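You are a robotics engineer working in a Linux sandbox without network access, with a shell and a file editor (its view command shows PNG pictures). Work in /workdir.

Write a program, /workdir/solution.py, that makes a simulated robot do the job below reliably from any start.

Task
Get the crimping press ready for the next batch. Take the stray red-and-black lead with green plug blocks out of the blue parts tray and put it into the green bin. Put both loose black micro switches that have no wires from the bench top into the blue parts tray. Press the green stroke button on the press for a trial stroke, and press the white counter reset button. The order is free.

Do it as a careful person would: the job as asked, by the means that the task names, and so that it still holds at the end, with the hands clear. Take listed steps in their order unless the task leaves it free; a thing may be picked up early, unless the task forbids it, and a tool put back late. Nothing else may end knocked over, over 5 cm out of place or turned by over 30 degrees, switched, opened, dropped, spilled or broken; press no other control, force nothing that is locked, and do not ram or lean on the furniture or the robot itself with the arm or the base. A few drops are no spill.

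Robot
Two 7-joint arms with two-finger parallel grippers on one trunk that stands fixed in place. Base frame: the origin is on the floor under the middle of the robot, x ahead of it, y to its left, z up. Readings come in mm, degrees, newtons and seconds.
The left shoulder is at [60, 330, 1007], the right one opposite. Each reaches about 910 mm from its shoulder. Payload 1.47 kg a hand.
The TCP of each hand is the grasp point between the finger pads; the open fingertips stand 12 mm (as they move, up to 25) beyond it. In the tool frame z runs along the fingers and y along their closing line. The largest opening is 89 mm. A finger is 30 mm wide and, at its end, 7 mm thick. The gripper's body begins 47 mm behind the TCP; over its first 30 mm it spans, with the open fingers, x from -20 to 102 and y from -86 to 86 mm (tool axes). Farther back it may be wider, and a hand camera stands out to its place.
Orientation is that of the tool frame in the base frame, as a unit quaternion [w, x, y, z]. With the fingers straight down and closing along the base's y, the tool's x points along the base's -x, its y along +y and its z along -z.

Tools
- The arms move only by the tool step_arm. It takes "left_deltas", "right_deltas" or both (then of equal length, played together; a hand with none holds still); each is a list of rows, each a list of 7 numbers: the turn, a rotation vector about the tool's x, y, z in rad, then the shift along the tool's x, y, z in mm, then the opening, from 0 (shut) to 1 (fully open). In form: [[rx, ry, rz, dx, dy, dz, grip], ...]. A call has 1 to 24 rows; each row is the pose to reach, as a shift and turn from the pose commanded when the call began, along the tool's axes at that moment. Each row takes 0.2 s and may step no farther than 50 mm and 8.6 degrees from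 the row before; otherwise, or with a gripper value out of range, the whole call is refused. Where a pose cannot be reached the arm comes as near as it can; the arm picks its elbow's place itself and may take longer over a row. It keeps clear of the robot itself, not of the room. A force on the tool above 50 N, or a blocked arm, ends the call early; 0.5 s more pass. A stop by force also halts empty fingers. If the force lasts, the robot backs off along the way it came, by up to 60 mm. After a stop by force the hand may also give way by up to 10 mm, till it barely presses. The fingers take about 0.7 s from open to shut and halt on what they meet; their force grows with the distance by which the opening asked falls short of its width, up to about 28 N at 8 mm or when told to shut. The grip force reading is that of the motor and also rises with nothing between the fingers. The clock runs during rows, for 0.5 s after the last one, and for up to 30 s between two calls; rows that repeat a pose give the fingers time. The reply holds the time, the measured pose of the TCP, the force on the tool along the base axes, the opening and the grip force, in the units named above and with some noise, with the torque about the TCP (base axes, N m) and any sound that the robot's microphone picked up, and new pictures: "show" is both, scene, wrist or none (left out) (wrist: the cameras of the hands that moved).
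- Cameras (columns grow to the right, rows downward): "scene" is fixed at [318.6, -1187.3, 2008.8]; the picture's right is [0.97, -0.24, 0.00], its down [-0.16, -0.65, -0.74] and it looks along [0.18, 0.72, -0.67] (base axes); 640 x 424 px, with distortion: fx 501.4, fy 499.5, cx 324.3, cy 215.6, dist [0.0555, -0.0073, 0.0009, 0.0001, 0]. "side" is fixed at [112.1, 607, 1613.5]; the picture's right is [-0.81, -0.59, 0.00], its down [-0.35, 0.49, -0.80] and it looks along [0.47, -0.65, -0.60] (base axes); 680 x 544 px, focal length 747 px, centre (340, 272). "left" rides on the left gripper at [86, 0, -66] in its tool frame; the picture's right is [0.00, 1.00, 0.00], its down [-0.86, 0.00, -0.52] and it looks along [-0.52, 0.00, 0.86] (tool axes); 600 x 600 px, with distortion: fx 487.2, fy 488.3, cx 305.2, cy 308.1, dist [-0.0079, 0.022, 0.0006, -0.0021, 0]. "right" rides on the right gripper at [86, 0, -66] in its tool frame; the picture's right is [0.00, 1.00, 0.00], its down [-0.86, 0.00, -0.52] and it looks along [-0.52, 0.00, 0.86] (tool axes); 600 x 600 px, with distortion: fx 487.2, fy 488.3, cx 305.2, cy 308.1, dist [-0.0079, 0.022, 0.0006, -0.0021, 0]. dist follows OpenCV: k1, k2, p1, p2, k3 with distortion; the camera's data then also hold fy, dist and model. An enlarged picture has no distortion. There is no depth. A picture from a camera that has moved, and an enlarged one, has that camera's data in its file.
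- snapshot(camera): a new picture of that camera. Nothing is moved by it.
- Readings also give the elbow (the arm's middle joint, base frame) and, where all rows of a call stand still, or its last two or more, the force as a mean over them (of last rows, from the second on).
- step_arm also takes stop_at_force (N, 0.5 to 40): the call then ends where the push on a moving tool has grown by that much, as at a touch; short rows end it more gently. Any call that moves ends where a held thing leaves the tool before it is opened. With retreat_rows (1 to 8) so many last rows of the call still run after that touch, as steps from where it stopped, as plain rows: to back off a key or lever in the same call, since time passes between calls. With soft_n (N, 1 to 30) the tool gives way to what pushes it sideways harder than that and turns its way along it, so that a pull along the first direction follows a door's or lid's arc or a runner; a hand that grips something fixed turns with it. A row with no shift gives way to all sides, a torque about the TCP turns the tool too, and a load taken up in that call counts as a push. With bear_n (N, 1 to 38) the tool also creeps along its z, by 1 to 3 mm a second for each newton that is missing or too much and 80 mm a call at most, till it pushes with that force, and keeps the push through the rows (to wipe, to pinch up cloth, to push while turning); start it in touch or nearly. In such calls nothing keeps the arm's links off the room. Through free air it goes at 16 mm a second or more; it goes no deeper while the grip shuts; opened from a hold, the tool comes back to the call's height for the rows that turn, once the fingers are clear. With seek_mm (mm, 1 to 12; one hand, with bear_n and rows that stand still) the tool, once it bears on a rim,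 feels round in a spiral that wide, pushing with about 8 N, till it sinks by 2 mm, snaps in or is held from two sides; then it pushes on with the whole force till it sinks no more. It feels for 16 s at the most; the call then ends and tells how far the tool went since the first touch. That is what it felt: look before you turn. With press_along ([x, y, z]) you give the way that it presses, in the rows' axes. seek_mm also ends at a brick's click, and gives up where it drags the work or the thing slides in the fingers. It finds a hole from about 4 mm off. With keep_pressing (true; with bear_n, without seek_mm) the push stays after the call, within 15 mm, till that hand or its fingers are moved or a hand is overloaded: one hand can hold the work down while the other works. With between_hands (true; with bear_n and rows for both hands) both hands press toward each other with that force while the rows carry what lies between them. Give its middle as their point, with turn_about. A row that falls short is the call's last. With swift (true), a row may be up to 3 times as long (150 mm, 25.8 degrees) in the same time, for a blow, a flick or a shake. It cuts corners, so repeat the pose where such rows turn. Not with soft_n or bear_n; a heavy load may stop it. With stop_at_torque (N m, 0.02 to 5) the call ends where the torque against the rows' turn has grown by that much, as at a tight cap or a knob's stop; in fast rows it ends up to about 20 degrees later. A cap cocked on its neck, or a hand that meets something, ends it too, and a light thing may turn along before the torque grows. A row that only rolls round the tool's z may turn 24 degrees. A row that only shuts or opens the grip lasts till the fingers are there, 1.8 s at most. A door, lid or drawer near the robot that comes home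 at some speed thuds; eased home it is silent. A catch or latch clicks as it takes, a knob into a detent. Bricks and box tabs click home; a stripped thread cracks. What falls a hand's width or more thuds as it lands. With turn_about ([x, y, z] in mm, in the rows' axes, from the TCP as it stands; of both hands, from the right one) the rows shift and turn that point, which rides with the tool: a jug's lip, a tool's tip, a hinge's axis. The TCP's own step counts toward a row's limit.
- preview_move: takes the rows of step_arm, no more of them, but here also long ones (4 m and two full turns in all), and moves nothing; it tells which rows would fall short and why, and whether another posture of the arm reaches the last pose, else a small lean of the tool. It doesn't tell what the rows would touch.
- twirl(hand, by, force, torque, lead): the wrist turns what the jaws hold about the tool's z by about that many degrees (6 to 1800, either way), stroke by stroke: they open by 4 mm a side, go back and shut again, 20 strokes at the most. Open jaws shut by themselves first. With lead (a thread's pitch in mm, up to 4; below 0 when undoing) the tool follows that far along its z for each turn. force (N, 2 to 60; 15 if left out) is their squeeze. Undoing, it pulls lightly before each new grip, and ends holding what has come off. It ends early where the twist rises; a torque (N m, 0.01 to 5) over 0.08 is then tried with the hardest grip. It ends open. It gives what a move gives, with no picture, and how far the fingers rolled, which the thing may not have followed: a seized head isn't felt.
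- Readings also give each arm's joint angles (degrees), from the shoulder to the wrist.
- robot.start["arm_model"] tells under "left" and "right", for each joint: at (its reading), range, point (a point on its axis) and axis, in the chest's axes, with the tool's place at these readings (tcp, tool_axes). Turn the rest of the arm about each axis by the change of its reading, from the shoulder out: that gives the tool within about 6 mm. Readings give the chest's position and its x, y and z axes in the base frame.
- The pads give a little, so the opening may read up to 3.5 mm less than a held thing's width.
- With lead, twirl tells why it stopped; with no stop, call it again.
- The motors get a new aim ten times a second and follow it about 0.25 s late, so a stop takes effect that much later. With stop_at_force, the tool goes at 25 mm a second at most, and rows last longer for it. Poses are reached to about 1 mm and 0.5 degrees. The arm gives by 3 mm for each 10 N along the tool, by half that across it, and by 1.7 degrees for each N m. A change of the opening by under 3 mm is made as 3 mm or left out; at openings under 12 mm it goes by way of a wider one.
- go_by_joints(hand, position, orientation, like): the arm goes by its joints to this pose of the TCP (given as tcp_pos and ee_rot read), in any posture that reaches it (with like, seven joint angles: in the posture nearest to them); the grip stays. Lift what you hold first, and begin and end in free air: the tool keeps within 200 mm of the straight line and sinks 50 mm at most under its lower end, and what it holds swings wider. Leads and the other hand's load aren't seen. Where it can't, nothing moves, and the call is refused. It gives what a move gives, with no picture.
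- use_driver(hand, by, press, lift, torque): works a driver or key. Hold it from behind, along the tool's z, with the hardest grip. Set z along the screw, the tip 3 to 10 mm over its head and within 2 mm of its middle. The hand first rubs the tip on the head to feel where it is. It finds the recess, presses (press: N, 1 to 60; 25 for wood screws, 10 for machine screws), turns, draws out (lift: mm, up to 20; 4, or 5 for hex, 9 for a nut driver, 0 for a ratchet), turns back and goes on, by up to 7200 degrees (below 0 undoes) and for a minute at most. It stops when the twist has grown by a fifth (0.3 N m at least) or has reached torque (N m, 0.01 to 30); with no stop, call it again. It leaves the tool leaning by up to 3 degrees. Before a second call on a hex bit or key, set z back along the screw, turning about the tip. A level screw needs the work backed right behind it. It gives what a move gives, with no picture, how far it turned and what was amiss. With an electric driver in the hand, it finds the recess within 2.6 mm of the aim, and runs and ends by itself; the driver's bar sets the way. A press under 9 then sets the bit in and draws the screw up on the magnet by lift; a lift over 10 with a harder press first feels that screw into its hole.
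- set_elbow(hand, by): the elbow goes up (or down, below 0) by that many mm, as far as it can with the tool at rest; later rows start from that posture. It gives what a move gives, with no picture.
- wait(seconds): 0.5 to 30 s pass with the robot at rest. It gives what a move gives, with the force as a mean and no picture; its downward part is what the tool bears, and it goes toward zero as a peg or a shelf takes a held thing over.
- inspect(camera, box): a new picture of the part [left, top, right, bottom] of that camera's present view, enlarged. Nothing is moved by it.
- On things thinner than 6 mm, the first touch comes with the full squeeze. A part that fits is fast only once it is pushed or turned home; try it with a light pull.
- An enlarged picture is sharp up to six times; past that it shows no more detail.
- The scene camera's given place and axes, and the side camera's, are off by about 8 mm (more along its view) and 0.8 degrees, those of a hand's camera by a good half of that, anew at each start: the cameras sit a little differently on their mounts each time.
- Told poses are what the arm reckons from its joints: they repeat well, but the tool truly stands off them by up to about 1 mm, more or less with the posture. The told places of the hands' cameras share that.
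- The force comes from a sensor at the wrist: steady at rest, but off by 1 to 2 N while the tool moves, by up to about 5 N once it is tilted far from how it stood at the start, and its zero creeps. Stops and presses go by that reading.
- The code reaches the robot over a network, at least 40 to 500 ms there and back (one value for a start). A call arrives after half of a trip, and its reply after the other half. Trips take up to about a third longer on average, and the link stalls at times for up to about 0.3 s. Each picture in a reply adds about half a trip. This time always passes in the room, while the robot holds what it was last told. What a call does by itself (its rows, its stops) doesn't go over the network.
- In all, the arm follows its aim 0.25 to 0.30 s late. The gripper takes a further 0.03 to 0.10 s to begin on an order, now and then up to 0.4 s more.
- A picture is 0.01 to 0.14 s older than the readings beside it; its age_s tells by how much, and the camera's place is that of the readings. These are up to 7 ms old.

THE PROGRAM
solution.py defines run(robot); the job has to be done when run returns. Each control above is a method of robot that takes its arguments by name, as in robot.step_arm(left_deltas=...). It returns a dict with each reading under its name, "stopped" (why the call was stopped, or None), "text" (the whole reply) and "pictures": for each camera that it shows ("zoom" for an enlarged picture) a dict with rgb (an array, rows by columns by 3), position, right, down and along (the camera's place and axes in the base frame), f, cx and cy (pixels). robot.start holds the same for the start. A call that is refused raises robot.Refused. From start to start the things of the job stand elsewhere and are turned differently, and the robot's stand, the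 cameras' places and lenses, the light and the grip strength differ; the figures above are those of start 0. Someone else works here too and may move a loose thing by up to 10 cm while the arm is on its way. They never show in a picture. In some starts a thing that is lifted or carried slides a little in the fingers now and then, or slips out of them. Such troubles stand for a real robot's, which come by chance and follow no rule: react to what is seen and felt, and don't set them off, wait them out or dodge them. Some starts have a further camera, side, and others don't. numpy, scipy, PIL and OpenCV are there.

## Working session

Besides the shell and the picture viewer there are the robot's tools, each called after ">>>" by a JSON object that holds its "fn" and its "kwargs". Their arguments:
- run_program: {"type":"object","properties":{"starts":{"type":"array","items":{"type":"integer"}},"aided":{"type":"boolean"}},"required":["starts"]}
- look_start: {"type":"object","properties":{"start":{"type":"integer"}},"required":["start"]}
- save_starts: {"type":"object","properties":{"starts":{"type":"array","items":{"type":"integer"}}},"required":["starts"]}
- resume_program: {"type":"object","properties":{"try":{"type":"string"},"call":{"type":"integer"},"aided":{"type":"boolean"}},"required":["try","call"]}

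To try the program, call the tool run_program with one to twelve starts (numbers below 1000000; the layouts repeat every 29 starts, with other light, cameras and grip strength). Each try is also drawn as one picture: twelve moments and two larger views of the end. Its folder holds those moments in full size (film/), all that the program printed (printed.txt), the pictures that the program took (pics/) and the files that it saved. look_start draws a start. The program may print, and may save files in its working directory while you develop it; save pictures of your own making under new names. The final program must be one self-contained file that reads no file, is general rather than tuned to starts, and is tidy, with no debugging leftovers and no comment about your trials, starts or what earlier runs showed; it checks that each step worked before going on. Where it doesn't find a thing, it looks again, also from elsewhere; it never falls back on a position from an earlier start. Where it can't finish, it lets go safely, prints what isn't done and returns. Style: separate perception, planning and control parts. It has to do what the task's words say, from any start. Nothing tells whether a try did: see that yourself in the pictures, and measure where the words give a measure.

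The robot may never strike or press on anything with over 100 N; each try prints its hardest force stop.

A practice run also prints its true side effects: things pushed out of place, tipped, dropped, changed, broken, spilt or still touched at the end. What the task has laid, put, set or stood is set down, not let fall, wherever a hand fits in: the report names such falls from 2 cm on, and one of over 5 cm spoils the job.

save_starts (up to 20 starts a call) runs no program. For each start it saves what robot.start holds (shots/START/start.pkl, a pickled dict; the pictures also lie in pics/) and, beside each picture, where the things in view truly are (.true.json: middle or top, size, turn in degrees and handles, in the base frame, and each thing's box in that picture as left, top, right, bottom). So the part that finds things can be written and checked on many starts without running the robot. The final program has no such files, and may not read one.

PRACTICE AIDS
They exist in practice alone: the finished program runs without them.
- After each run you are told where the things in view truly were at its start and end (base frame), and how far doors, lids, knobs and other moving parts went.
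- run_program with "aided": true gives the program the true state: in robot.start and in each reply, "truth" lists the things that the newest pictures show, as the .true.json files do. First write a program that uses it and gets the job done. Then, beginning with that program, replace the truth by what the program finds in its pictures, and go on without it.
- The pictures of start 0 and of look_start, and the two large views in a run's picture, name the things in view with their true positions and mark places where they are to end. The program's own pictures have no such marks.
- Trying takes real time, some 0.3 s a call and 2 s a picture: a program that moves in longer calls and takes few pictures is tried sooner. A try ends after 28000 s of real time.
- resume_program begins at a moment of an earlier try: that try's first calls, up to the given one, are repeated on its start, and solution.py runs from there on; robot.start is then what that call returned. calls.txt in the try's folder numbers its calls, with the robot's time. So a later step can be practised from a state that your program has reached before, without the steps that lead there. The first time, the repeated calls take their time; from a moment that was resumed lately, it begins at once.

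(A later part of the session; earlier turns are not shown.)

View /workdir/runs/032_start248/film.png

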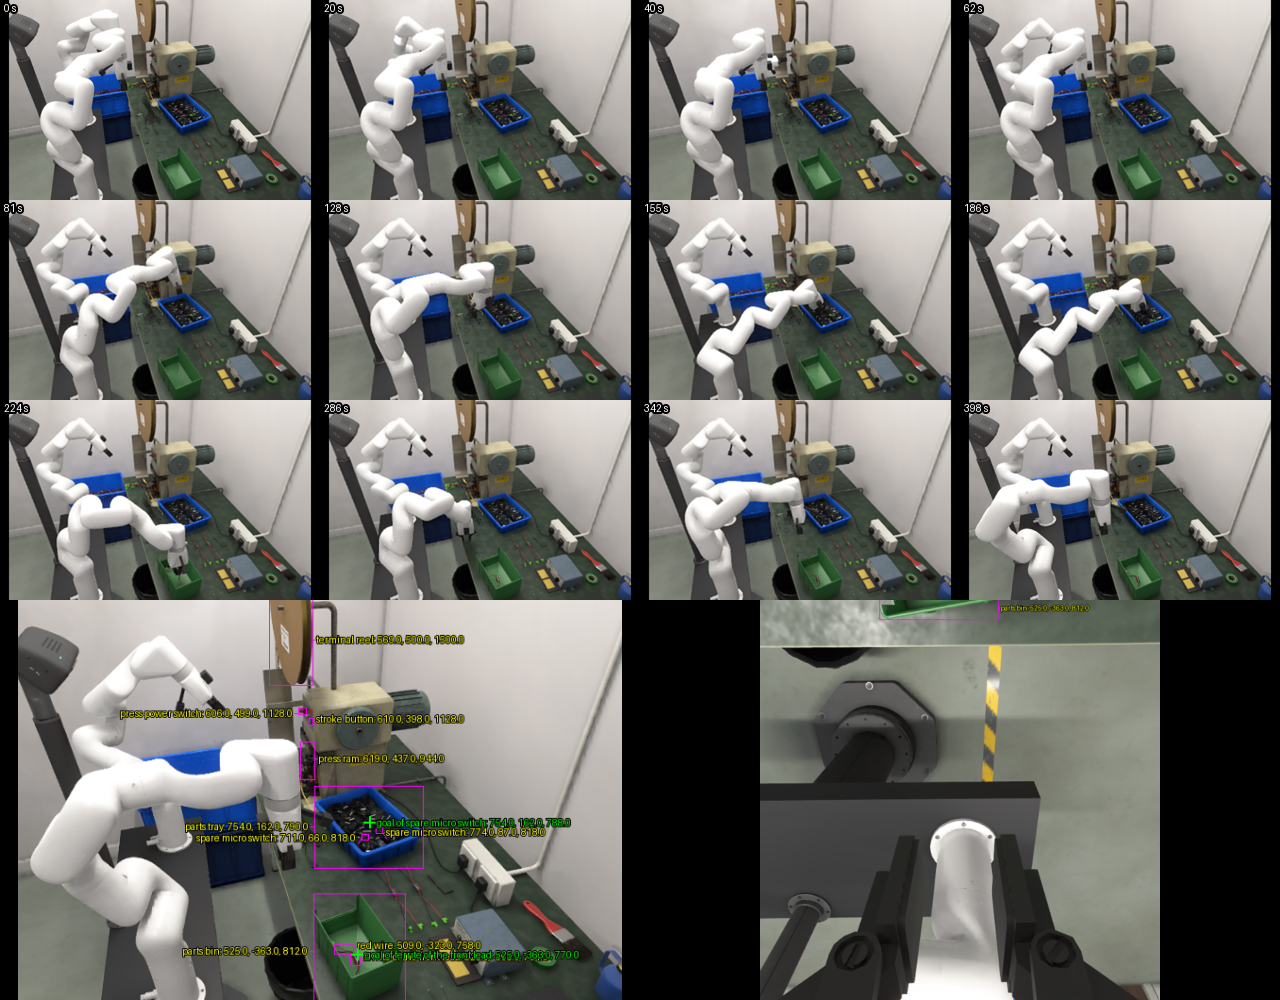

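```bash
cd /workdir && sed -n 1,420p solution.py
```

```text
"""Get the crimping press ready for the next batch.

The left hand runs a trial stroke and resets the counter. The right hand moves the
stray lead from the blue tray to the green bin, and the two loose micro switches
from the bench to the tray. Everything is found with the hand cameras.

Lengths are in mm, angles in radians and forces in N, all in the base frame.
"""
from contextlib import suppress
from copy import copy
from dataclasses import dataclass, field, replace
from functools import cached_property, lru_cache
from itertools import combinations, product

import cv2
import numpy as np
from scipy import ndimage, optimize
from scipy.spatial import ConvexHull
from scipy.spatial.transform import Rotation


# ======================================================================================
# Geometry
# ======================================================================================

UP = np.array([0.0, 0.0, 1.0])
rad = np.radians


def unit(v):
    return v / np.linalg.norm(v, axis=-1, keepdims=True)


def wrap(angle):
    return (angle + np.pi) % (2 * np.pi) - np.pi


def heading(yaw):
    return np.array([np.cos(yaw), np.sin(yaw), 0.0])


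def yaw_of(v):
    return np.arctan2(v[1], v[0])


def at_height(point, z):
    return np.array([point[0], point[1], z], float)


def turned(vector):
    return Rotation.from_rotvec(vector).as_matrix()


def turned_about_z(yaw):
    c, s = np.cos(yaw), np.sin(yaw)
    return np.array([[c, -s, 0.0], [s, c, 0.0], [0.0, 0.0, 1.0]])


@dataclass
class Placement:
    """Where an upright thing stands: the origin of its model and its turn about z."""
    origin: np.ndarray
    yaw: float

    def to_base(self, points):
        return np.asarray(points, float) @ turned_about_z(self.yaw).T + self.origin

    def to_local(self, points):
        return (np.asarray(points, float) - self.origin) @ turned_about_z(self.yaw)


@dataclass
class Pose:
    """A tool pose. With the fingers down, the camera is on the side `yaw`; then the
    fingers swing toward the level vector `lean`, by its length."""
    position: np.ndarray
    yaw: float
    lean: np.ndarray = field(default_factory=lambda: np.zeros(3))

    @property
    def axes(self):
        return turned(np.cross(self.lean, UP)) @ turned_about_z(self.yaw) @ np.diag([1.0, -1.0, -1.0])

    @staticmethod
    def from_axes(position, axes):
        level = at_height(axes[:, 2], 0.0)
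        sine = np.linalg.norm(level)
        lean = level / max(sine, 1e-9) * np.arctan2(sine, -axes[2, 2])
        return Pose(np.asarray(position, float), yaw_of(turned(np.cross(UP, lean)) @ axes[:, 0]), lean)

    def shifted(self, shift):
        return replace(self, position=self.position + shift)

    def backed(self, distance):
        return self.shifted(-distance * self.axes[:, 2])


# ======================================================================================
# Models of the hand and of the things in the cell
# ======================================================================================

FULL_OPENING = 89.0
CAMERA_ON_TOOL = np.array([86.0, 0.0, -66.0])
CAMERA_SQUINT = rad(31.0)            # between the camera's axis and the fingers
FINGER_HALF_WIDTH, FINGER_THICKNESS = 16.5, 7.0
WRIST_BEHIND_TOOL, WRIST_OFFSET, WRIST_REACH = 247.0, 76.0, 641.0
ROLL_LIMIT = rad(155)
REST_PLACE = np.array([300.0, 0.0, 150.0])                   # of the tool, from the shoulder
REST_POSTURE = [0.0, -31.0, 0.0, 114.0, 0.0, 97.0, 0.0]      # joint angles in degrees
GIVE = 0.3                           # of the arm along the tool, in mm for each newton


def tip_length(opening):
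    """How far the fingertips stand beyond the TCP; the fingers swing on 55 mm links."""
    return np.sqrt(55.0 ** 2 - (opening / 2 - 9.0) ** 2) - 30.0


def finger_boxes(opening):
    """Pads, finger backs, links and knuckles, as pairs of corners in the tool frame."""
    tip, gap = tip_length(opening), opening / 2
    one_side = [((-FINGER_HALF_WIDTH, gap, tip - 42), (FINGER_HALF_WIDTH, gap + FINGER_THICKNESS, tip)),
                ((-10, gap, tip - 42), (10, gap + 13, tip - 10)),
                ((-14, gap * 0.7, -50), (14, gap + 22, tip - 38)),
                ((-7, 30, -55 - 0.6 * gap), (7, 53 + 0.8 * gap, tip - 56))]
    return [np.array(box, float) * [1, side, 1] for box in one_side for side in (1, -1)]


HAND_BODY = [np.array(box, float) for box in (
    ((-27, -53, -85), (29, 53, -47)), ((-39, -53, -157), (38, 53, -85)),
    ((-58, -22, -122), (-33, 22, -84)), ((-45, -56, -290), (45, 45, -157)),
    ((38, -6, -128), (80, 6, -95)), ((74, -14, -100), (100, 14, -68)), ((90, -14, -100), (111, 14, -78)))]


def corners(box):
    return np.array(list(product(*np.transpose(box))))


def rounded_outline(half_x, half_y, radius, z):
    return [(sx * (half_x - radius + radius * np.cos(a)), sy * (half_y - radius + radius * np.sin(a)), z)
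            for sx, sy in product((1, -1), repeat=2) for a in rad([0, 30, 60, 90])]


@dataclass(frozen=True)
class Container:
    """An open box with its long side along x and its origin on the bench under its middle.
    Sizes are half lengths. `play` is how far it may stand off its known place without harm."""
    rim: tuple
    foot: tuple
    inside: tuple
    corner: float
    height: float
    floor: float
    play: float

    @property
    def outline(self):
        return np.array(rounded_outline(*self.rim, self.corner, self.height)
                        + rounded_outline(*self.foot, self.corner, 0.0))

    @property
    def walls(self):
        (x, y), (inner_x, inner_y) = self.rim, self.inside
        pair = (((inner_x, -y, 0), (x + 2, y, self.height)), ((-x, inner_y, 0), (x, y + 2, self.height)))
        return [np.array(box, float) * [side, side, 1] for box in pair for side in (1, -1)]

    def holds(self, placement, points, margin=0.0):
        return np.all(np.abs(placement.to_local(points)[..., :2]) < np.array(self.rim) - margin, axis=-1)


BIN = Container(rim=(115.5, 73), foot=(111, 69), inside=(106, 68), corner=5, height=125, floor=4, play=5.5)
TRAY = Container(rim=(182, 131), foot=(163, 112), inside=(165, 114), corner=15, height=80, floor=65, play=13)

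# The press has its origin in the stroke button, x into the machine and y to the left.
PRESS_HEIGHT = 378.0                 # of the buttons over the press's foot
BUTTON_HEIGHT = 5.0                  # of a button's face over its middle
RESET_PROUD = 2.7                    # how far the reset button's disc stands before that middle
STROKE_DIAMETER, RESET_DIAMETER, KNOB_DISTANCE = 22.0, 13.0, 101.0
COUNTER_WINDOW = ((-14.0, 30.0), (22.0, 41.0))
PRESS_BOXES = [np.array(box, float) for box in (
    ((-35, -70, -378), (420, 160, 95)),          # frame, head and flywheel
    ((-75, -100, -378), (0, 450, -290)),         # foot and feed
    ((-55, -20, -378), (0, 200, -90)),           # applicator
    ((-40, -215, -378), (-5, 0, -290)),          # spent carrier strip
    ((-105, 200, -378), (0, 480, 300)),          # strip guide
    ((-70, -190, 222), (-10, 395, 522)),         # terminal reel, in three steps
    ((-70, -148, 122), (-10, 353, 622)),
    ((-70, -48, 80), (-10, 253, 665)))]

WORK_AREA = np.array([(-245.0, -740.0), (190.0, -110.0)])    # the bench beside the press

FERRITE_LENGTH, FERRITE_RADIUS, RED_WIRE_SPAN = 29.0, 7.0, 147.0

# A micro switch has its origin in the body, x toward the lever and y along the body.
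SWITCH_BODY, SWITCH_RADIUS = np.array([11.5, 20.3, 6.5]), 20.0
SWITCH_HOLES, HOLE_RADIUS = ((-1.85, 4.8), (-1.85, -4.8)), 1.15
SLEEVE_TIPS = np.array([(-14.7, 7.4, 0.0), (-14.7, -0.7, 0.0)])
BARE_TERMINAL = (-7.8, -8.0, 0.0)
SWITCH_PARTS = (                     # middle, size, turn about z, brightness
    ((0.0, 0.0, 0.0), SWITCH_BODY, 0.0, 130),
    ((-10.2, 7.4, 0.0), (9.0, 3.0, 3.8), 0.0, 60),
    ((-10.2, -0.7, 0.0), (9.0, 3.0, 3.8), 0.0, 60),
    (BARE_TERMINAL, (4.1, 0.9, 3.5), 0.0, 255),
    ((9.05, 0.15, 0.0), (0.8, 18.9, 4.0), rad(-17.3), 255))
# It rests on either face, or on edge: on either end, on a corner and a sleeve, or on the lever.
FLAT_RESTS = [turned([angle, 0.0, 0.0]) for angle in rad([0, 180])]
EDGE_RESTS = [turned([rad(90), 0.0, 0.0]) @ turned_about_z(angle) for angle in rad([0, 180, 41, -73])]


# ======================================================================================
# Perception: cameras
# ======================================================================================

class View:
    """A picture and its camera. `mount` is the camera's error on the hand: a shift and a
    rotation vector in the camera's own axes."""

    def __init__(self, picture, mount=np.zeros(6)):
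        self.picture = picture
        self.rgb = np.ascontiguousarray(picture["rgb"])
        told = np.column_stack([picture["right"], picture["down"], picture["along"]])
        self.origin = np.asarray(picture["position"], float) + told @ mount[:3]
        self.axes = told @ turned(mount[3:])
        self.focal = np.array([picture["f"], picture.get("fy", picture["f"])], float)
        self.centre = np.array([picture["cx"], picture["cy"]], float)
        self.distortion = np.asarray(picture.get("dist", np.zeros(5)), float)
        self.size = np.array(self.rgb.shape[1::-1])
        self.hidden = np.zeros(self.rgb.shape[:2], bool)

    def remounted(self, mount):
        view = View(self.picture, mount)
        view.hidden = self.hidden
        return view

    def _distorted(self, flat):
        k1, k2, p1, p2, k3 = self.distortion
        x, y = flat[..., 0], flat[..., 1]
        r2 = np.minimum(x * x + y * y, 2.0)
        gain = 1 + r2 * (k1 + r2 * (k2 + r2 * k3))
        return np.stack([x * gain + 2 * p1 * x * y + p2 * (r2 + 2 * x * x),
                         y * gain + 2 * p2 * x * y + p1 * (r2 + 2 * y * y)], -1)

    def project(self, points):
        local = (np.asarray(points, float) - self.origin) @ self.axes
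        flat = local[..., :2] / np.maximum(local[..., 2:], 1.0)
        return self._distorted(flat) * self.focal + self.centre - 0.5

    def rays(self, pixels):
        seen = (np.asarray(pixels, float) + 0.5 - self.centre) / self.focal
        flat = seen
        for _ in range(4):
            flat = flat + seen - self._distorted(flat)
        return unit(np.concatenate([flat, np.ones_like(flat[..., :1])], -1) @ self.axes.T)

    @cached_property
    def all_rays(self):
        return self.rays(np.stack(np.meshgrid(*map(np.arange, self.size)), -1))

    def covered_by(self, points):
        """The pixels whose rays meet the hull of some points, which may reach behind the camera."""
        faces = ConvexHull(np.vstack([points, self.origin]) - self.origin).equations
        return np.all(self.all_rays @ faces[np.abs(faces[:, 3]) < 1e-6, :3].T <= 0, axis=-1)

    def on_level(self, pixels, z):
        rays = self.rays(pixels)
        return self.origin + rays * (z - self.origin[2]) / rays[..., 2:]

    def shows(self, points, margin=0):
        pixels = self.project(points)
        return np.all((pixels >= margin) & (pixels < self.size - margin), axis=-1)

    def sample(self, image, points):
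        """The values of an image of this view at a two-dimensional array of points."""
        pixels = self.project(points).astype(np.float32)
        return cv2.remap(image, pixels[..., 0], pixels[..., 1], cv2.INTER_LINEAR, borderMode=cv2.BORDER_REPLICATE)

    def sees(self, points):
        """1 where points are in the picture and not behind the fingers, else 0."""
        return self.shows(points, 3) * self.sample((~self.hidden).astype(np.float32), points)

    def smoothly_sampled(self, points, pitch):
        """The picture at points `pitch` apart, smoothed as far as they are coarser than it."""
        pixels_per_step = self.focal[0] * pitch / np.linalg.norm(points.mean((0, 1)) - self.origin)
        return self.sample(cv2.GaussianBlur(self.rgb.astype(np.float32), (0, 0), 0.4 * pixels_per_step), points)

    def laid_out(self, plan):
        return self.smoothly_sampled(plan.points, plan.pitch)


class Plan:
    """A square, level grid on which pictures are laid out as seen from above."""

    def __init__(self, centre, half_width, pitch):
        self.centre, self.pitch = np.asarray(centre, float), pitch
        self.middle = int(round(half_width / pitch))
        cells = np.arange(2 * self.middle + 1)
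        self.points = self.to_base(np.stack(np.meshgrid(cells, cells), -1))

    def to_base(self, cells):
        level = (np.asarray(cells, float) - self.middle) * self.pitch
        return self.centre + np.concatenate([level, np.zeros_like(level[..., :1])], -1)

    def to_cells(self, points):
        return (np.asarray(points, float) - self.centre)[..., :2] / self.pitch + self.middle

    def disc(self, diameter):
        size = int(round(diameter / self.pitch)) | 1
        return cv2.getStructuringElement(cv2.MORPH_ELLIPSE, (size, size))


def filled_hull(shape, pixels):
    mask = np.zeros(shape, np.uint8)
    return cv2.fillConvexPoly(mask, cv2.convexHull(np.round(np.clip(pixels, -9000, 9000)).astype(np.int32)), 1)


def meeting_points(origins_a, rays_a, origins_b, rays_b):
    """Where pairs of rays come closest, and by how much they miss each other."""
    normal = np.cross(rays_a, rays_b)
    square = np.maximum(np.sum(normal * normal, -1, keepdims=True), 1e-9)
    between = origins_b - origins_a
    along_a = np.sum(np.cross(between, rays_b) * normal, -1, keepdims=True) / square
    along_b = np.sum(np.cross(between, rays_a) * normal, -1, keepdims=True) / square
    middle = (origins_a + along_a * rays_a + origins_b + along_b * rays_b) / 2
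    return middle, np.sum(between * normal, -1) / np.sqrt(square[..., 0])


def off_ray(view, through, point):
    """How far a point lies off the ray from a view through another point."""
    return np.linalg.norm(np.cross(unit(through - view.origin), point - view.origin))


def triangulate(views, points):
    """The point nearest to the rays from each view through its own point, and the worst miss."""
    rays = [unit(point - view.origin) for view, point in zip(views, points)]
    across = [np.eye(3) - np.outer(ray, ray) for ray in rays]
    best = np.linalg.lstsq(sum(across), sum(a @ v.origin for a, v in zip(across, views)), rcond=None)[0]
    return best, max(np.linalg.norm(a @ (best - v.origin)) for a, v in zip(across, views))


def details(view, axes):
    """Rays to the details of a picture, and their descriptors. The picture is first turned to
    look along common axes, so that details compare well between views."""
    focal, half = 520.0, 440
    middle = view.axes[:, 2] @ axes

    def rays(pixels):
        flat = (pixels - half) / focal + middle[:2] / middle[2]
        return np.concatenate([flat, np.ones_like(flat[..., :1])], -1) @ axes.T

    cells = np.arange(2 * half)
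    points = view.origin + 500 * rays(np.stack(np.meshgrid(cells, cells), -1))
    grey = view.sample(cv2.cvtColor(view.rgb, cv2.COLOR_RGB2GRAY), points)
    grey = (255 * np.sqrt(grey / 255)).astype(np.uint8)
    sift = cv2.SIFT_create(nfeatures=3000, contrastThreshold=0.008)
    found = {p.pt: p for p in sift.detect(grey, view.shows(points, 12).astype(np.uint8))}.values()
    for point in found:
        point.angle = 0
    found, descriptors = sift.compute(grey, list(found))
    return unit(rays(np.reshape([p.pt for p in found], (-1, 2)) - 0.25)), descriptors


def matched_rays(views, axes):
    """For each pair of views, the two views and their rays to the same details."""
    seen = [(view, *details(view, axes)) for view in views]
    for (view_a, rays_a, marks_a), (view_b, rays_b, marks_b) in combinations(seen, 2):
        if min(len(rays_a), len(rays_b)) < 10:
            continue
        pairs = [(best.queryIdx, best.trainIdx)
                 for best, second in cv2.BFMatcher().knnMatch(marks_a, marks_b, k=2)
                 if best.distance < 0.7 * second.distance]
        if len(pairs) >= 8:
            first, second = np.transpose(pairs)
            yield (view_a, rays_a[first]), (view_b, rays_b[second])


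def calibrate(pictures, facing):
    """The mount error of a hand camera that makes the rays to matched details meet, and the
    places of those details. The pictures all look roughly along `facing`."""
    right = unit(np.cross([0.0, 1.0, 0.0], facing))
    axes = np.column_stack([right, np.cross(facing, right), facing])
    matches = list(matched_rays([View(picture) for picture in pictures], axes))
    if not matches:
        return np.zeros(6), np.zeros((0, 3))
    sides = [(np.array([view.origin for view, rays in side for _ in rays]),
              np.array([view.axes for view, rays in side for _ in rays]),
              np.vstack([rays @ view.axes for view, rays in side])) for side in zip(*matches)]
    counts = np.array([len(rays) for (_, rays), _ in matches])
    weight = np.repeat(np.minimum(1.0, np.sqrt(30 / counts)), counts)

    def rays(mount):
        for origins, cameras, local in sides:
            yield origins + cameras @ mount[:3]
            yield np.einsum("nij,nj->ni", cameras, local @ turned(mount[3:]).T)

    spread = np.array([3.0, 3.0, 3.0, 0.005, 0.005, 0.005])
    mount = np.zeros(6)
    for gate in (20.0, 4.0, 1.5):
        origins_a, rays_a, origins_b, rays_b = rays(mount)
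        points, miss = meeting_points(origins_a, rays_a, origins_b, rays_b)
        depth = np.sum((points - origins_a) * rays_a, -1)
        keep = (np.abs(miss) < gate) & (depth > 150) & (depth < 800)
        keep &= np.linalg.norm(np.cross(rays_a, rays_b), axis=1) > 0.12

        def residuals(scaled):
            miss = meeting_points(*rays(scaled * spread))[1][keep]
            return np.concatenate([2 * weight[keep] * miss / np.sqrt(1 + np.abs(miss) / (gate / 4)), scaled])

        mount = optimize.least_squares(residuals, mount / spread).x * spread
    return mount, meeting_points(*rays(mount))[0][keep]


# ======================================================================================
# Perception: colours and the press's panel
# ======================================================================================

def purity(rgb, channel, blur=0.7):
    """By what share a colour channel exceeds both others."""
    smooth = cv2.GaussianBlur(rgb.astype(np.float32), (0, 0), blur)
    own = smooth[..., channel]
    return (own - np.delete(smooth, channel, axis=-1).max(-1)) / (own + 8)
```

```bash
cd /workdir && sed -n 420,945p solution.py
```

```text
def is_red(rgb):
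    return purity(rgb, 0) > 0.36


def is_green(rgb):
    return purity(rgb, 1) > 0.31


def is_blue(rgb):
    return purity(rgb, 2) > 0.25


def is_plug(rgb):
    """The plug blocks are a yellower green than the bin."""
    red, green, blue = np.moveaxis(cv2.GaussianBlur(rgb.astype(np.float32), (0, 0), 0.7), -1, 0)
    return (green - red > 0.27 * green) & (red - blue > 0.15 * green) & (green > 60)


def averaged(image, region):
    """The mean of an image over a region around each of its cells."""
    kernel = region.astype(np.float32) / region.sum()
    return cv2.filter2D(image.astype(np.float32), -1, kernel, borderType=cv2.BORDER_CONSTANT)


def blobs(mask, least_area):
    """The connected parts of a mask as (centre, area, own mask), the largest first."""
    _, labels, stats, centres = cv2.connectedComponentsWithStats(mask.astype(np.uint8))
    areas = stats[:, cv2.CC_STAT_AREA]
    return [(centres[k], areas[k], labels == k) for k in np.argsort(-areas) if k and areas[k] >= least_area]


def hand_mask(view, pose, opening, margin=9):
    """Where the hand's own fingers hide the picture."""
    mask = np.max([filled_hull(view.rgb.shape[:2], view.project(corners(box) @ pose.axes.T + pose.position))
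                   for box in finger_boxes(opening)], axis=0)
    return cv2.dilate(mask, np.ones((2 * margin + 1, 2 * margin + 1), np.uint8)) > 0


def controls_in(view):
    """Rough places of the green stroke button and the white reset button, or None.

    The stroke button is the round green thing that has the red power knob level with it,
    the right distance to its left. The reset button is the bright disc between the two."""
    grey = cv2.cvtColor(view.rgb, cv2.COLOR_RGB2GRAY).astype(np.float32)
    reds = blobs(is_red(view.rgb), 100)
    for centre, area, mask in blobs(purity(view.rgb, 1) > 0.17, 120):
        radius = cv2.minEnclosingCircle(cv2.findNonZero(mask.astype(np.uint8)))[1]
        if area < 0.65 * np.pi * radius ** 2:
            continue
        ray = view.rays(centre)
        stroke = view.origin + ray * view.focal[0] * STROKE_DIAMETER / (2 * radius) / (ray @ view.axes[:, 2])
        for red_centre, red_area, _ in reds:
            red_ray = view.rays(red_centre)
            line = view.origin + red_ray * (stroke[0] - view.origin[0]) / red_ray[0] - stroke
            if abs(line[1] - KNOB_DISTANCE) > 28 or abs(line[2]) > 10 or not 0.7 < red_area / area < 3.0:
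                continue
            scale = line[1] / KNOB_DISTANCE
            across, up = np.meshgrid(np.arange(-22, 22.1, 0.5), np.arange(-16, 16.1, 0.5))
            patch = stroke + line / 2 + scale * np.stack([0 * up, across, up], -1)
            radii = np.hypot(*np.mgrid[-10:10.1:0.5, -10:10.1:0.5])
            disc = (radii < RESET_DIAMETER / 2).astype(np.float32)
            match = cv2.matchTemplate(view.sample(grey, patch), disc, cv2.TM_CCOEFF_NORMED)
            _, best, _, (column, row) = cv2.minMaxLoc(match)
            if best > 0.55:
                return stroke, patch[row + 20, column + 20]
    return None


@dataclass
class Panel:
    press: Placement
    stroke: np.ndarray
    reset: np.ndarray


def locate_panel(views):
    """The panel, from the views that show both buttons, or None."""
    seen = [(view, *found) for view in views if (found := controls_in(view)) is not None]
    if len(seen) < 2:
        return None
    cameras, strokes, resets = zip(*seen)
    (stroke, miss_stroke), (reset, miss_reset) = triangulate(cameras, strokes), triangulate(cameras, resets)
    if max(miss_stroke, miss_reset) > 5 or abs(np.linalg.norm(reset - stroke) - KNOB_DISTANCE / 2) > 6:
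        return None
    yaw = yaw_of(reset - stroke) - yaw_of([-RESET_PROUD, KNOB_DISTANCE / 2])
    return Panel(Placement(stroke, yaw), stroke, reset + RESET_PROUD * heading(yaw))


def counter_digits(view, panel):
    """The counter's glowing digits as an image of fixed size, or None where none are seen."""
    (y0, y1), (z0, z1) = COUNTER_WINDOW
    y, z = np.meshgrid(np.arange(y1 + 8, y0 - 8, -0.25), np.arange(z1 + 8, z0 - 8, -0.25))
    patch = view.sample(view.rgb, panel.press.to_base(np.stack([0 * y + 4, y, z], -1))).astype(np.float32)
    glow = np.maximum(patch[..., 0] - patch[..., 2], 0)
    lit = glow > max(50.0, 0.5 * glow.max())
    if lit.sum() < 400:
        return None
    left, top, width, height = cv2.boundingRect(lit.astype(np.uint8))
    digits = cv2.resize(glow[top:top + height, left:left + width] / glow.max(), (96, 32))
    return cv2.GaussianBlur(digits, (0, 0), 1.0)


def likeness(image, part):
    """How well `part`, less its border, matches `image` somewhere."""
    return cv2.matchTemplate(image, part[2:-2, 3:-3], cv2.TM_CCOEFF_NORMED).max()


def counter_changed(before, after):
    return before is not None and after is not None and likeness(before[:, -26:], after[:, -26:]) < 0.75


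def counter_is_zero(digits):
    """All four digits look alike, and are hollow."""
    if digits is None:
        return False
    hollow = digits[12:20, 9:13].mean() < 0.5 * digits[12:20, :22].max()
    return hollow and all(likeness(digits[:, k:k + 28], digits[:, :24]) > 0.8 for k in (22, 46, 68))


# ======================================================================================
# Perception: bench, tray and bin
# ======================================================================================

def bench_level(points, expected):
    """The bench's height: the lowest dense layer among triangulated details."""
    heights = points[np.abs(points[:, 2] - expected) < 25, 2]
    if len(heights) < 25:
        return None
    layer = heights[np.abs(heights - np.median(heights)) < 9]
    return float(np.percentile(layer, 17))


def fit_container(view, model, mask, level):
    """The placement at which a container's outline fits a blob of its colour, as
    (placement, share of the outline that was seen and fits), or None.

    Blob and model are compared by how far they extend in each direction of the picture.
    Directions in which the picture's border or the fingers cut the blob are left out."""
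    cut = cv2.dilate(np.pad(view.hidden[2:-2, 2:-2], 2, constant_values=True).astype(np.uint8), np.ones((5, 5)))
    hull = cv2.convexHull(cv2.findNonZero(mask.astype(np.uint8)))[:, 0]
    angles = np.linspace(0, 2 * np.pi, 72, endpoint=False)
    directions = np.array([np.cos(angles), np.sin(angles)])
    outermost = hull[np.argmax(hull @ directions, axis=0)]
    extent = np.max(hull @ directions, axis=0) + 0.5
    whole = cut[outermost[:, 1], outermost[:, 0]] == 0
    if whole.sum() < 18:
        return None
    outline = model.outline

    def misfit(guess):
        pixels = view.project(Placement(at_height(guess, level), guess[2] / 100).to_base(outline))
        beyond = np.max(pixels @ directions, axis=0) - extent
        return np.where(whole, beyond, np.minimum(beyond, 0))

    middle = view.on_level(hull.mean(0), level + model.height / 2)
    fits = [optimize.least_squares(misfit, [middle[0], middle[1], 100 * yaw], loss="soft_l1", max_nfev=40)
            for yaw in rad([0, 45, 90, 135])]
    best = min(fits, key=lambda fit: fit.cost)
    best = optimize.least_squares(misfit, best.x, loss="cauchy", f_scale=1.5)
    fitting = whole & (np.abs(best.fun) < 4)
    if fitting.sum() < 0.75 * whole.sum() or best.fun.min() < -25:
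        return None
    return Placement(at_height(best.x, level), best.x[2] / 100), fitting.mean()


def colour_mask(view, model):
    mask = is_blue(view.rgb) if model is TRAY else is_green(view.rgb) & ~is_plug(view.rgb)
    return cv2.morphologyEx((mask & ~view.hidden).astype(np.uint8), cv2.MORPH_OPEN, np.ones((3, 3), np.uint8))


def find_container(views, model, level):
    """The tray's or the bin's placement, from the views that agree with the fullest one, or None.
    Narrow gaps in its colour are bridged, and then wide ones, as a held lead cuts them."""
    fits = []
    for view, gap in product(views, (7, 25)):
        joined = cv2.morphologyEx(colour_mask(view, model), cv2.MORPH_CLOSE, np.ones((gap, gap), np.uint8))
        fits += [fit for _, _, blob in blobs(joined, 4000)[:3]
                 if (fit := fit_container(view, model, blob, level)) is not None and fit[1] > 0.38]
    if not fits:
        return None
    best, _ = max(fits, key=lambda fit: fit[1])
    offsets = np.array([[*(other.origin - best.origin), 50 * wrap(2 * (other.yaw - best.yaw))] for other, _ in fits])
    weights = [share ** 2 for _, share in fits] * (np.linalg.norm(offsets, axis=1) < 12)
    offset = np.average(offsets, axis=0, weights=weights)
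    return Placement(best.origin + offset[:3], best.yaw + offset[3] / 100)


def silhouette(view, model, placement, margin):
    """Where a container that is wider by `margin` would hide the picture."""
    return view.covered_by(placement.to_base(model.outline + margin * np.sign(model.outline) * [1, 1, 0]))


def is_still_there(view, model, placement):
    """Whether a container's colour ends where it should, as far as a close view shows its rim."""
    deep, inner, outer, far = (silhouette(view, model, placement, margin)
                               for margin in (-model.play - 6, -model.play, model.play, model.play + 8))
    own = colour_mask(view, model) * far
    if not own.any():
        return False
    bare_rim = inner & ~deep & ~view.hidden & (filled_hull(own.shape, cv2.findNonZero(own)) == 0)
    return bare_rim.sum() < 1500 and own[~outer].sum() < 500


@dataclass
class Cell:
    """What is known of the bench: the press, the bench's height and the containers."""
    press: Placement
    level: float
    places: dict = field(default_factory=dict)

    @property
    def bench(self):
        return Placement(at_height(self.press.origin, self.level), self.press.yaw)

    @property
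    def obstacles(self):
        return [(self.press, PRESS_BOXES)] + [(placement, model.walls) for model, placement in self.places.items()]

    def holder(self, point):
        """The container that a point lies over, or None."""
        return next((model for model, placement in self.places.items() if model.holds(placement, point)), None)

    def floor_under(self, point):
        holder = self.holder(point)
        return self.level + (holder.floor if holder else 0.0)

    def resting_place(self, view, pixel, height):
        """Where a thing is that is seen at a pixel and rests `height` over the bench or a container's floor."""
        for model in self.places:
            point = view.on_level(pixel, self.level + model.floor + height)
            if self.holder(point) is model:
                return point
        return view.on_level(pixel, self.level + height)

    def bench_view(self, view):
        """The view with the containers counted among what hides the bench."""
        masked = copy(view)
        masked.hidden = np.any([view.hidden] + [silhouette(view, *container, 3.0)
                                                for container in self.places.items()], axis=0)
        return masked

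    def is_near_work(self, points, margin=150.0):
        local = self.bench.to_local(points)[..., :2]
        return np.all((local > WORK_AREA[0] - [0, margin]) & (local < WORK_AREA[1] + margin), axis=-1)


# ======================================================================================
# Perception: micro switches
# ======================================================================================

FINE_PITCH = 0.4
FAINT_WIRING, PLAIN_WIRING = 0.35, 0.65
SMALL_TURNS = [turned_about_z(yaw) for yaw in rad(np.arange(-8, 9, 2))]
LEANS = [turned(tilt * heading(way)) @ turned_about_z(yaw)
         for tilt, way, yaw in product(rad([14, 28]), rad(np.arange(0, 360, 30)), rad([-10, 0, 10]))]
NUDGES = [turned(rad(5) * way) for way in np.vstack([np.eye(3), -np.eye(3)])]


def edge_field(rgb, pitch):
    """The edges of an image as two channels: the cosine and sine of twice their direction,
    scaled by how sharp they are. Grey against green counts as much as dark against bright."""
    logs = np.log(rgb.astype(np.float32) + 15)
    tint = logs[..., 1] - (logs[..., 0] + logs[..., 2]) / 2
    doubled, energy = 0, 0.16 ** 2
    for channel, gain, blur in ((logs.mean(-1), 1.0, 0.6), (tint, 2.2, 1.0)):
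        smooth = cv2.GaussianBlur(channel, (0, 0), blur)
        dx, dy = (cv2.Sobel(smooth, cv2.CV_32F, *order, scale=gain / (8 * pitch)) for order in ((1, 0), (0, 1)))
        doubled, energy = doubled + np.dstack([dx * dx - dy * dy, 2 * dx * dy]), energy + dx * dx + dy * dy
    return doubled / energy[..., None]


def correlation(edges, model):
    """How well a model's edges fit at each place. The model is first balanced over the
    directions, so that a bundle of parallel wires scores nothing."""
    strength = np.linalg.norm(model, axis=-1, keepdims=True)
    balanced = model - strength * model.sum((0, 1)) / strength.sum()
    return cv2.matchTemplate(edges, balanced, cv2.TM_CCORR) / np.sum(balanced * model)


@lru_cache(maxsize=None)
def switch_faces():
    """The model's faces as (corners, normal, brightness, holes, middle of their part)."""
    faces = []
    angles = np.linspace(0, 2 * np.pi, 12, endpoint=False)
    ring = HOLE_RADIUS * np.column_stack([np.cos(angles), np.sin(angles), 0 * angles])
    for (middle, size, yaw, brightness), axis, side in product(SWITCH_PARTS, range(3), (1, -1)):
        square = np.roll([(side, 1, 1), (side, 1, -1), (side, -1, -1), (side, -1, 1)], axis, axis=1)
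        outline = Placement(np.array(middle), yaw).to_base(square * np.array(size) / 2)
        holes = [ring + [*hole, outline[0, 2]] for hole in SWITCH_HOLES if size is SWITCH_BODY and axis == 2]
        faces.append((outline, side * turned_about_z(yaw)[:, axis], brightness, holes, middle))
    return faces


def drawn_switch(axes, sight):
    """The edges of a switch with the given axes, as laid out on a level plan through its middle
    from the direction `sight`."""
    fine, half = 3, int(SWITCH_RADIUS / FINE_PITCH)
    image = np.full((fine * (2 * half + 1),) * 2 + (3,), (85, 110, 85), np.uint8)
    flatten = axes.T @ np.array([[1.0, 0.0], [0.0, 1.0], -sight[:2] / sight[2]]) * fine / FINE_PITCH
    toward = sight @ axes

    def fill(outline, brightness):
        cells = np.round(16 * (outline @ flatten + (len(image) - 1) / 2)).astype(np.int32)
        cv2.fillConvexPoly(image, cells, (brightness,) * 3, shift=4)

    def nearness(face):
        x, y, _ = face[4]
        return np.sign(x) * toward[0], y * toward[1]

    facing = [face for face in switch_faces() if face[1] @ toward > 0]
    for outline, normal, brightness, holes, _ in sorted(facing, key=nearness):
        fill(outline, brightness * (0.4 + 0.6 * abs(normal @ axes[2])))
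        for hole in holes:
            fill(hole, 10)
    return edge_field(cv2.resize(image, None, fx=1 / fine, fy=1 / fine, interpolation=cv2.INTER_AREA), FINE_PITCH)


@dataclass
class Switch:
    centre: np.ndarray
    axes: np.ndarray
    likeness: float
    wiring: float = 1.0
    is_new: bool = False             # it has come to its place since the first survey

    @property
    def stands_on_edge(self):
        return abs(self.axes[2, 2]) < 0.5

    @property
    def yaw(self):
        """Of a level line along the two faces by which it is best held."""
        return yaw_of(np.cross(UP, self.axes[:, 2 if self.stands_on_edge else 1]))

    @property
    def is_bare(self):
        """One that has fallen may have other wires running under its sleeves."""
        return self.wiring < (PLAIN_WIRING if self.is_new else FAINT_WIRING)

    @property
    def may_be_loose(self):
        """From one side, shadows or wires behind raised sleeves may pass for wires of its own."""
        return self.likeness > 0.44 and (self.wiring < PLAIN_WIRING or self.stands_on_edge or self.is_new)

    @property
    def leeway(self):
        """How far apart two views may place it. One that has fallen may lie higher, on others."""
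        return 11.0 if self.is_new else 6.0

    def agrees_with(self, other):
        """One view tells the yaw better than the lean. On edge, only set poses are tried, so they agree closely."""
        turn = Rotation.from_matrix(self.axes @ other.axes.T).as_rotvec()
        yaw, whole = rad((12, 30) if self.stands_on_edge else (20, 40))
        return (abs(turn[2]) < yaw and np.linalg.norm(turn) < whole
                and np.linalg.norm(self.centre - other.centre) < other.leeway)

    @property
    def points(self):
        return np.vstack([face[0] for face in switch_faces()]) @ self.axes.T + self.centre


def is_loose(sightings):
    """Whether agreeing sightings from different sides are enough to show that a switch has no wires.
    On edge, its sleeves show clear from few sides, and other things pass more easily for it."""
    bare = sum(switch.is_bare for switch in sightings)
    if sightings[0].stands_on_edge:
        return bare >= 1 and len(sightings) >= 3
    return bare >= 2


def resting_height(axes):
    return max(np.abs(axes[2] @ turned_about_z(yaw)) @ size / 2 - axes[2] @ middle
               for middle, size, yaw, _ in SWITCH_PARTS if middle is not BARE_TERMINAL)


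def match_switches(view, spot, reach, poses):
    """For each of the model's poses, its best match within `reach` of a spot on the bench."""
    fields = {}
    for axes in poses:
        height = round(resting_height(axes), 1)
        if height not in fields:
            plan = Plan(spot + height * UP, reach + SWITCH_RADIUS, FINE_PITCH)
            fields[height] = plan, edge_field(view.laid_out(plan), FINE_PITCH) * view.sees(plan.points)[..., None]
        plan, edges = fields[height]
        model = drawn_switch(axes, unit(view.origin - plan.centre))
        scores = correlation(edges, model)
        _, best, _, cell = cv2.minMaxLoc(scores)
        yield Switch(plan.to_base(np.add(cell, len(model) // 2)), axes, best)


def wiring(view, switch):
    """How plainly a wire runs on from the sleeve that shows the least of one: 0 to 1."""
    along, across = np.meshgrid(np.arange(-2.0, 9.0, FINE_PITCH), np.arange(-4.0, 4.1, FINE_PITCH))
    outward = -switch.axes[:, 0]
    sideways = unit(np.cross(outward, view.origin - switch.centre))
    traces = []
    for tip in SLEEVE_TIPS @ switch.axes.T + switch.centre:
        points = tip + along[..., None] * outward + across[..., None] * sideways
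        lengthwise = -edge_field(view.smoothly_sampled(points, FINE_PITCH), FINE_PITCH)[..., 0]
        lengthwise[view.sees(points) == 0] = 1.0
        fan = (np.abs(across) < 1.5 + 0.3 * along) * np.maximum(lengthwise, 0)
        traces.append(fan.max(0)[(along[0] > 1.5) & (along[0] < 5.5)].mean())
    return float(min(traces))


def refined(view, switch, level, reach, turns=SMALL_TURNS):
    """The best match that is shifted and turned only a little from the given one."""
    poses = [turn @ switch.axes for turn in turns]
    return max(match_switches(view, at_height(switch.centre, level), reach, poses), key=lambda match: match.likeness)


def leaning_match(view, flat, level):
    """The best lean from a match on a face, turned on by small steps for as long as it gets plainer."""
    switch = refined(view, flat, level, reach=5.0, turns=LEANS)
    for _ in range(6):
        nudged = refined(view, switch, level, reach=2.0, turns=NUDGES)
        if nudged.likeness <= switch.likeness:
            break
        switch = nudged
    return switch


def exact_match(view, rough, level):
    """A rough match refined. A switch that lies on a face may lean on a wire or on another switch,
    and may then have been taken for one that lies on its other face."""
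    plain = refined(view, rough, level, reach=2.0)
    if plain.stands_on_edge or plain.likeness > 0.68:
        return plain
    leaning = max((leaning_match(view, replace(plain, axes=plain.axes @ face), level) for face in FLAT_RESTS),
                  key=lambda match: match.likeness)
    return leaning if leaning.likeness > plain.likeness + 0.08 else plain


def switches_near(view, spot, reach, rests=FLAT_RESTS + EDGE_RESTS):
    """The switches that a close view shows around a spot on the bench, the plainest first."""
    poses = [turned_about_z(yaw) @ rest for rest in rests for yaw in rad(np.arange(0, 360, 6))]
    found = []
    for rough in sorted(match_switches(view, spot, reach, poses), key=lambda match: -match.likeness):
        if rough.likeness > 0.33 and all(np.linalg.norm((rough.centre - other.centre)[:2]) > 11 for other in found):
            switch = exact_match(view, rough, spot[2])
            found.append(replace(switch, wiring=wiring(view, switch)))
    return found


def switch_again(view, switch, cell):
    """The switch as the view from over it places it, or None if it is gone.
    It is taken to be where it was if the view may not show enough of that place."""
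    again = refined(view, switch, cell.level, reach=10.0)
    if again.likeness > 0.35:
        return again
    return switch if cell.bench_view(view).sees(switch.points[None]).mean() < 0.8 else None


def likenesses(switch, level, views, reach):
    """How plainly each of some views shows a switch in the very same pose."""
    return [refined(view, switch, level, reach, turns=[np.eye(3)]).likeness for view in views]


def has_arrived(switch, level, earlier, later):
    """Whether the views of a survey show a switch much more plainly than those of an earlier one."""
    before, now = (max(likenesses(switch, level, views, reach=4.0)) for views in (earlier, later))
    return bool(now > before + 0.2)


def best_sighting(sightings, level):
    """Of (switch, view) pairs, the one whose pose fits all of the views best."""
    views = [view for _, view in sightings]
    return max(sightings, key=lambda sighting: sum(likenesses(sighting[0], level, views, sighting[0].leeway)))


def has_appeared(before, after, spot):
    """Whether two views from one place differ at a spot, as when a switch has been set down there."""
    old, new = (np.log(view.laid_out(Plan(spot, half_width, FINE_PITCH)).mean(-1) + 15)
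                for view, half_width in ((before, 17), (after, 14)))
    _, _, _, (x, y) = cv2.minMaxLoc(cv2.matchTemplate(old, new, cv2.TM_CCOEFF_NORMED))
    change = new - old[y:y + len(new), x:x + len(new)]
    return cv2.blur(np.abs(change - np.median(change)), (13, 13)).max() > 0.42


def busy_spots(views, cell):
    """Spots on the bench where every view shows edges of many directions, as on a switch.
    Those that lie alone and have no colour come first."""
    plan = Plan(cell.bench.to_base([*np.mean(WORK_AREA, axis=0), 3.0]), 400, 1.0)
    disc = plan.disc(21)
    busy, colour, count = np.full(plan.points.shape[:2], np.inf, np.float32), 0, 0
    for view in views:
        rgb, seen = view.laid_out(plan), cell.bench_view(view).sees(plan.points)
        edges = edge_field(rgb, 0.6) * seen[..., None]
        mixed = averaged(np.linalg.norm(edges, axis=-1), disc) - np.linalg.norm(averaged(edges, disc), axis=-1)
        whole = averaged(seen, disc) > 0.9
        busy, count = np.where(whole, np.minimum(busy, mixed), busy), count + whole
        colour = np.maximum(colour, averaged((is_red(rgb) | is_plug(rgb)) * seen, disc))
    busy = cv2.GaussianBlur(np.nan_to_num(busy, posinf=0.0), (0, 0), 2.0)
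    peaks = (busy > 0.08) & (busy >= cv2.dilate(busy, plan.disc(21))) & cell.is_near_work(plan.points, 0.0)
    doubt = (averaged(busy, plan.disc(71)) + 0.03) / (busy + 1e-3) + 10 * colour + 0.15 * (count < 2)
    return list(plan.points[peaks][np.argsort(doubt[peaks])] - 3 * UP)


class Clutter:
    """What lies on the bench around a switch: wires count a little, other switches a lot."""

    def __init__(self, view, switch, level):
        self.plan = plan = Plan(at_height(switch.centre, level + 3), 55, FINE_PITCH)
        shape = plan.points.shape[:2]
        own = filled_hull(shape, plan.to_cells(view.on_level(view.project(switch.points), plan.centre[2])))
        edges = np.linalg.norm(edge_field(view.laid_out(plan), FINE_PITCH), axis=-1)
        self.wires = edges * view.sees(plan.points) * (cv2.dilate(own, plan.disc(3)) == 0)
        solid = np.zeros(shape, np.uint8)
        for other in switches_near(view, at_height(switch.centre, level), 38, FLAT_RESTS):
            if np.linalg.norm((other.centre - switch.centre)[:2]) > 12 and other.likeness > 0.38:
                for part in np.split(other.points, len(SWITCH_PARTS)):
                    solid |= filled_hull(shape, plan.to_cells(part))
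        self.solid = np.clip(1 - ndimage.distance_transform_edt(1 - solid) * FINE_PITCH / 4, 0, 1) * solid.max()

    def cost(self, points):
        columns, rows = np.clip(np.round(self.plan.to_cells(points)), 0, 2 * self.plan.middle).astype(int).T
        return 10 * self.wires[rows, columns].mean() + 9 * self.solid[rows, columns].max()


# ======================================================================================
# Perception: the lead
# ======================================================================================

@dataclass
```

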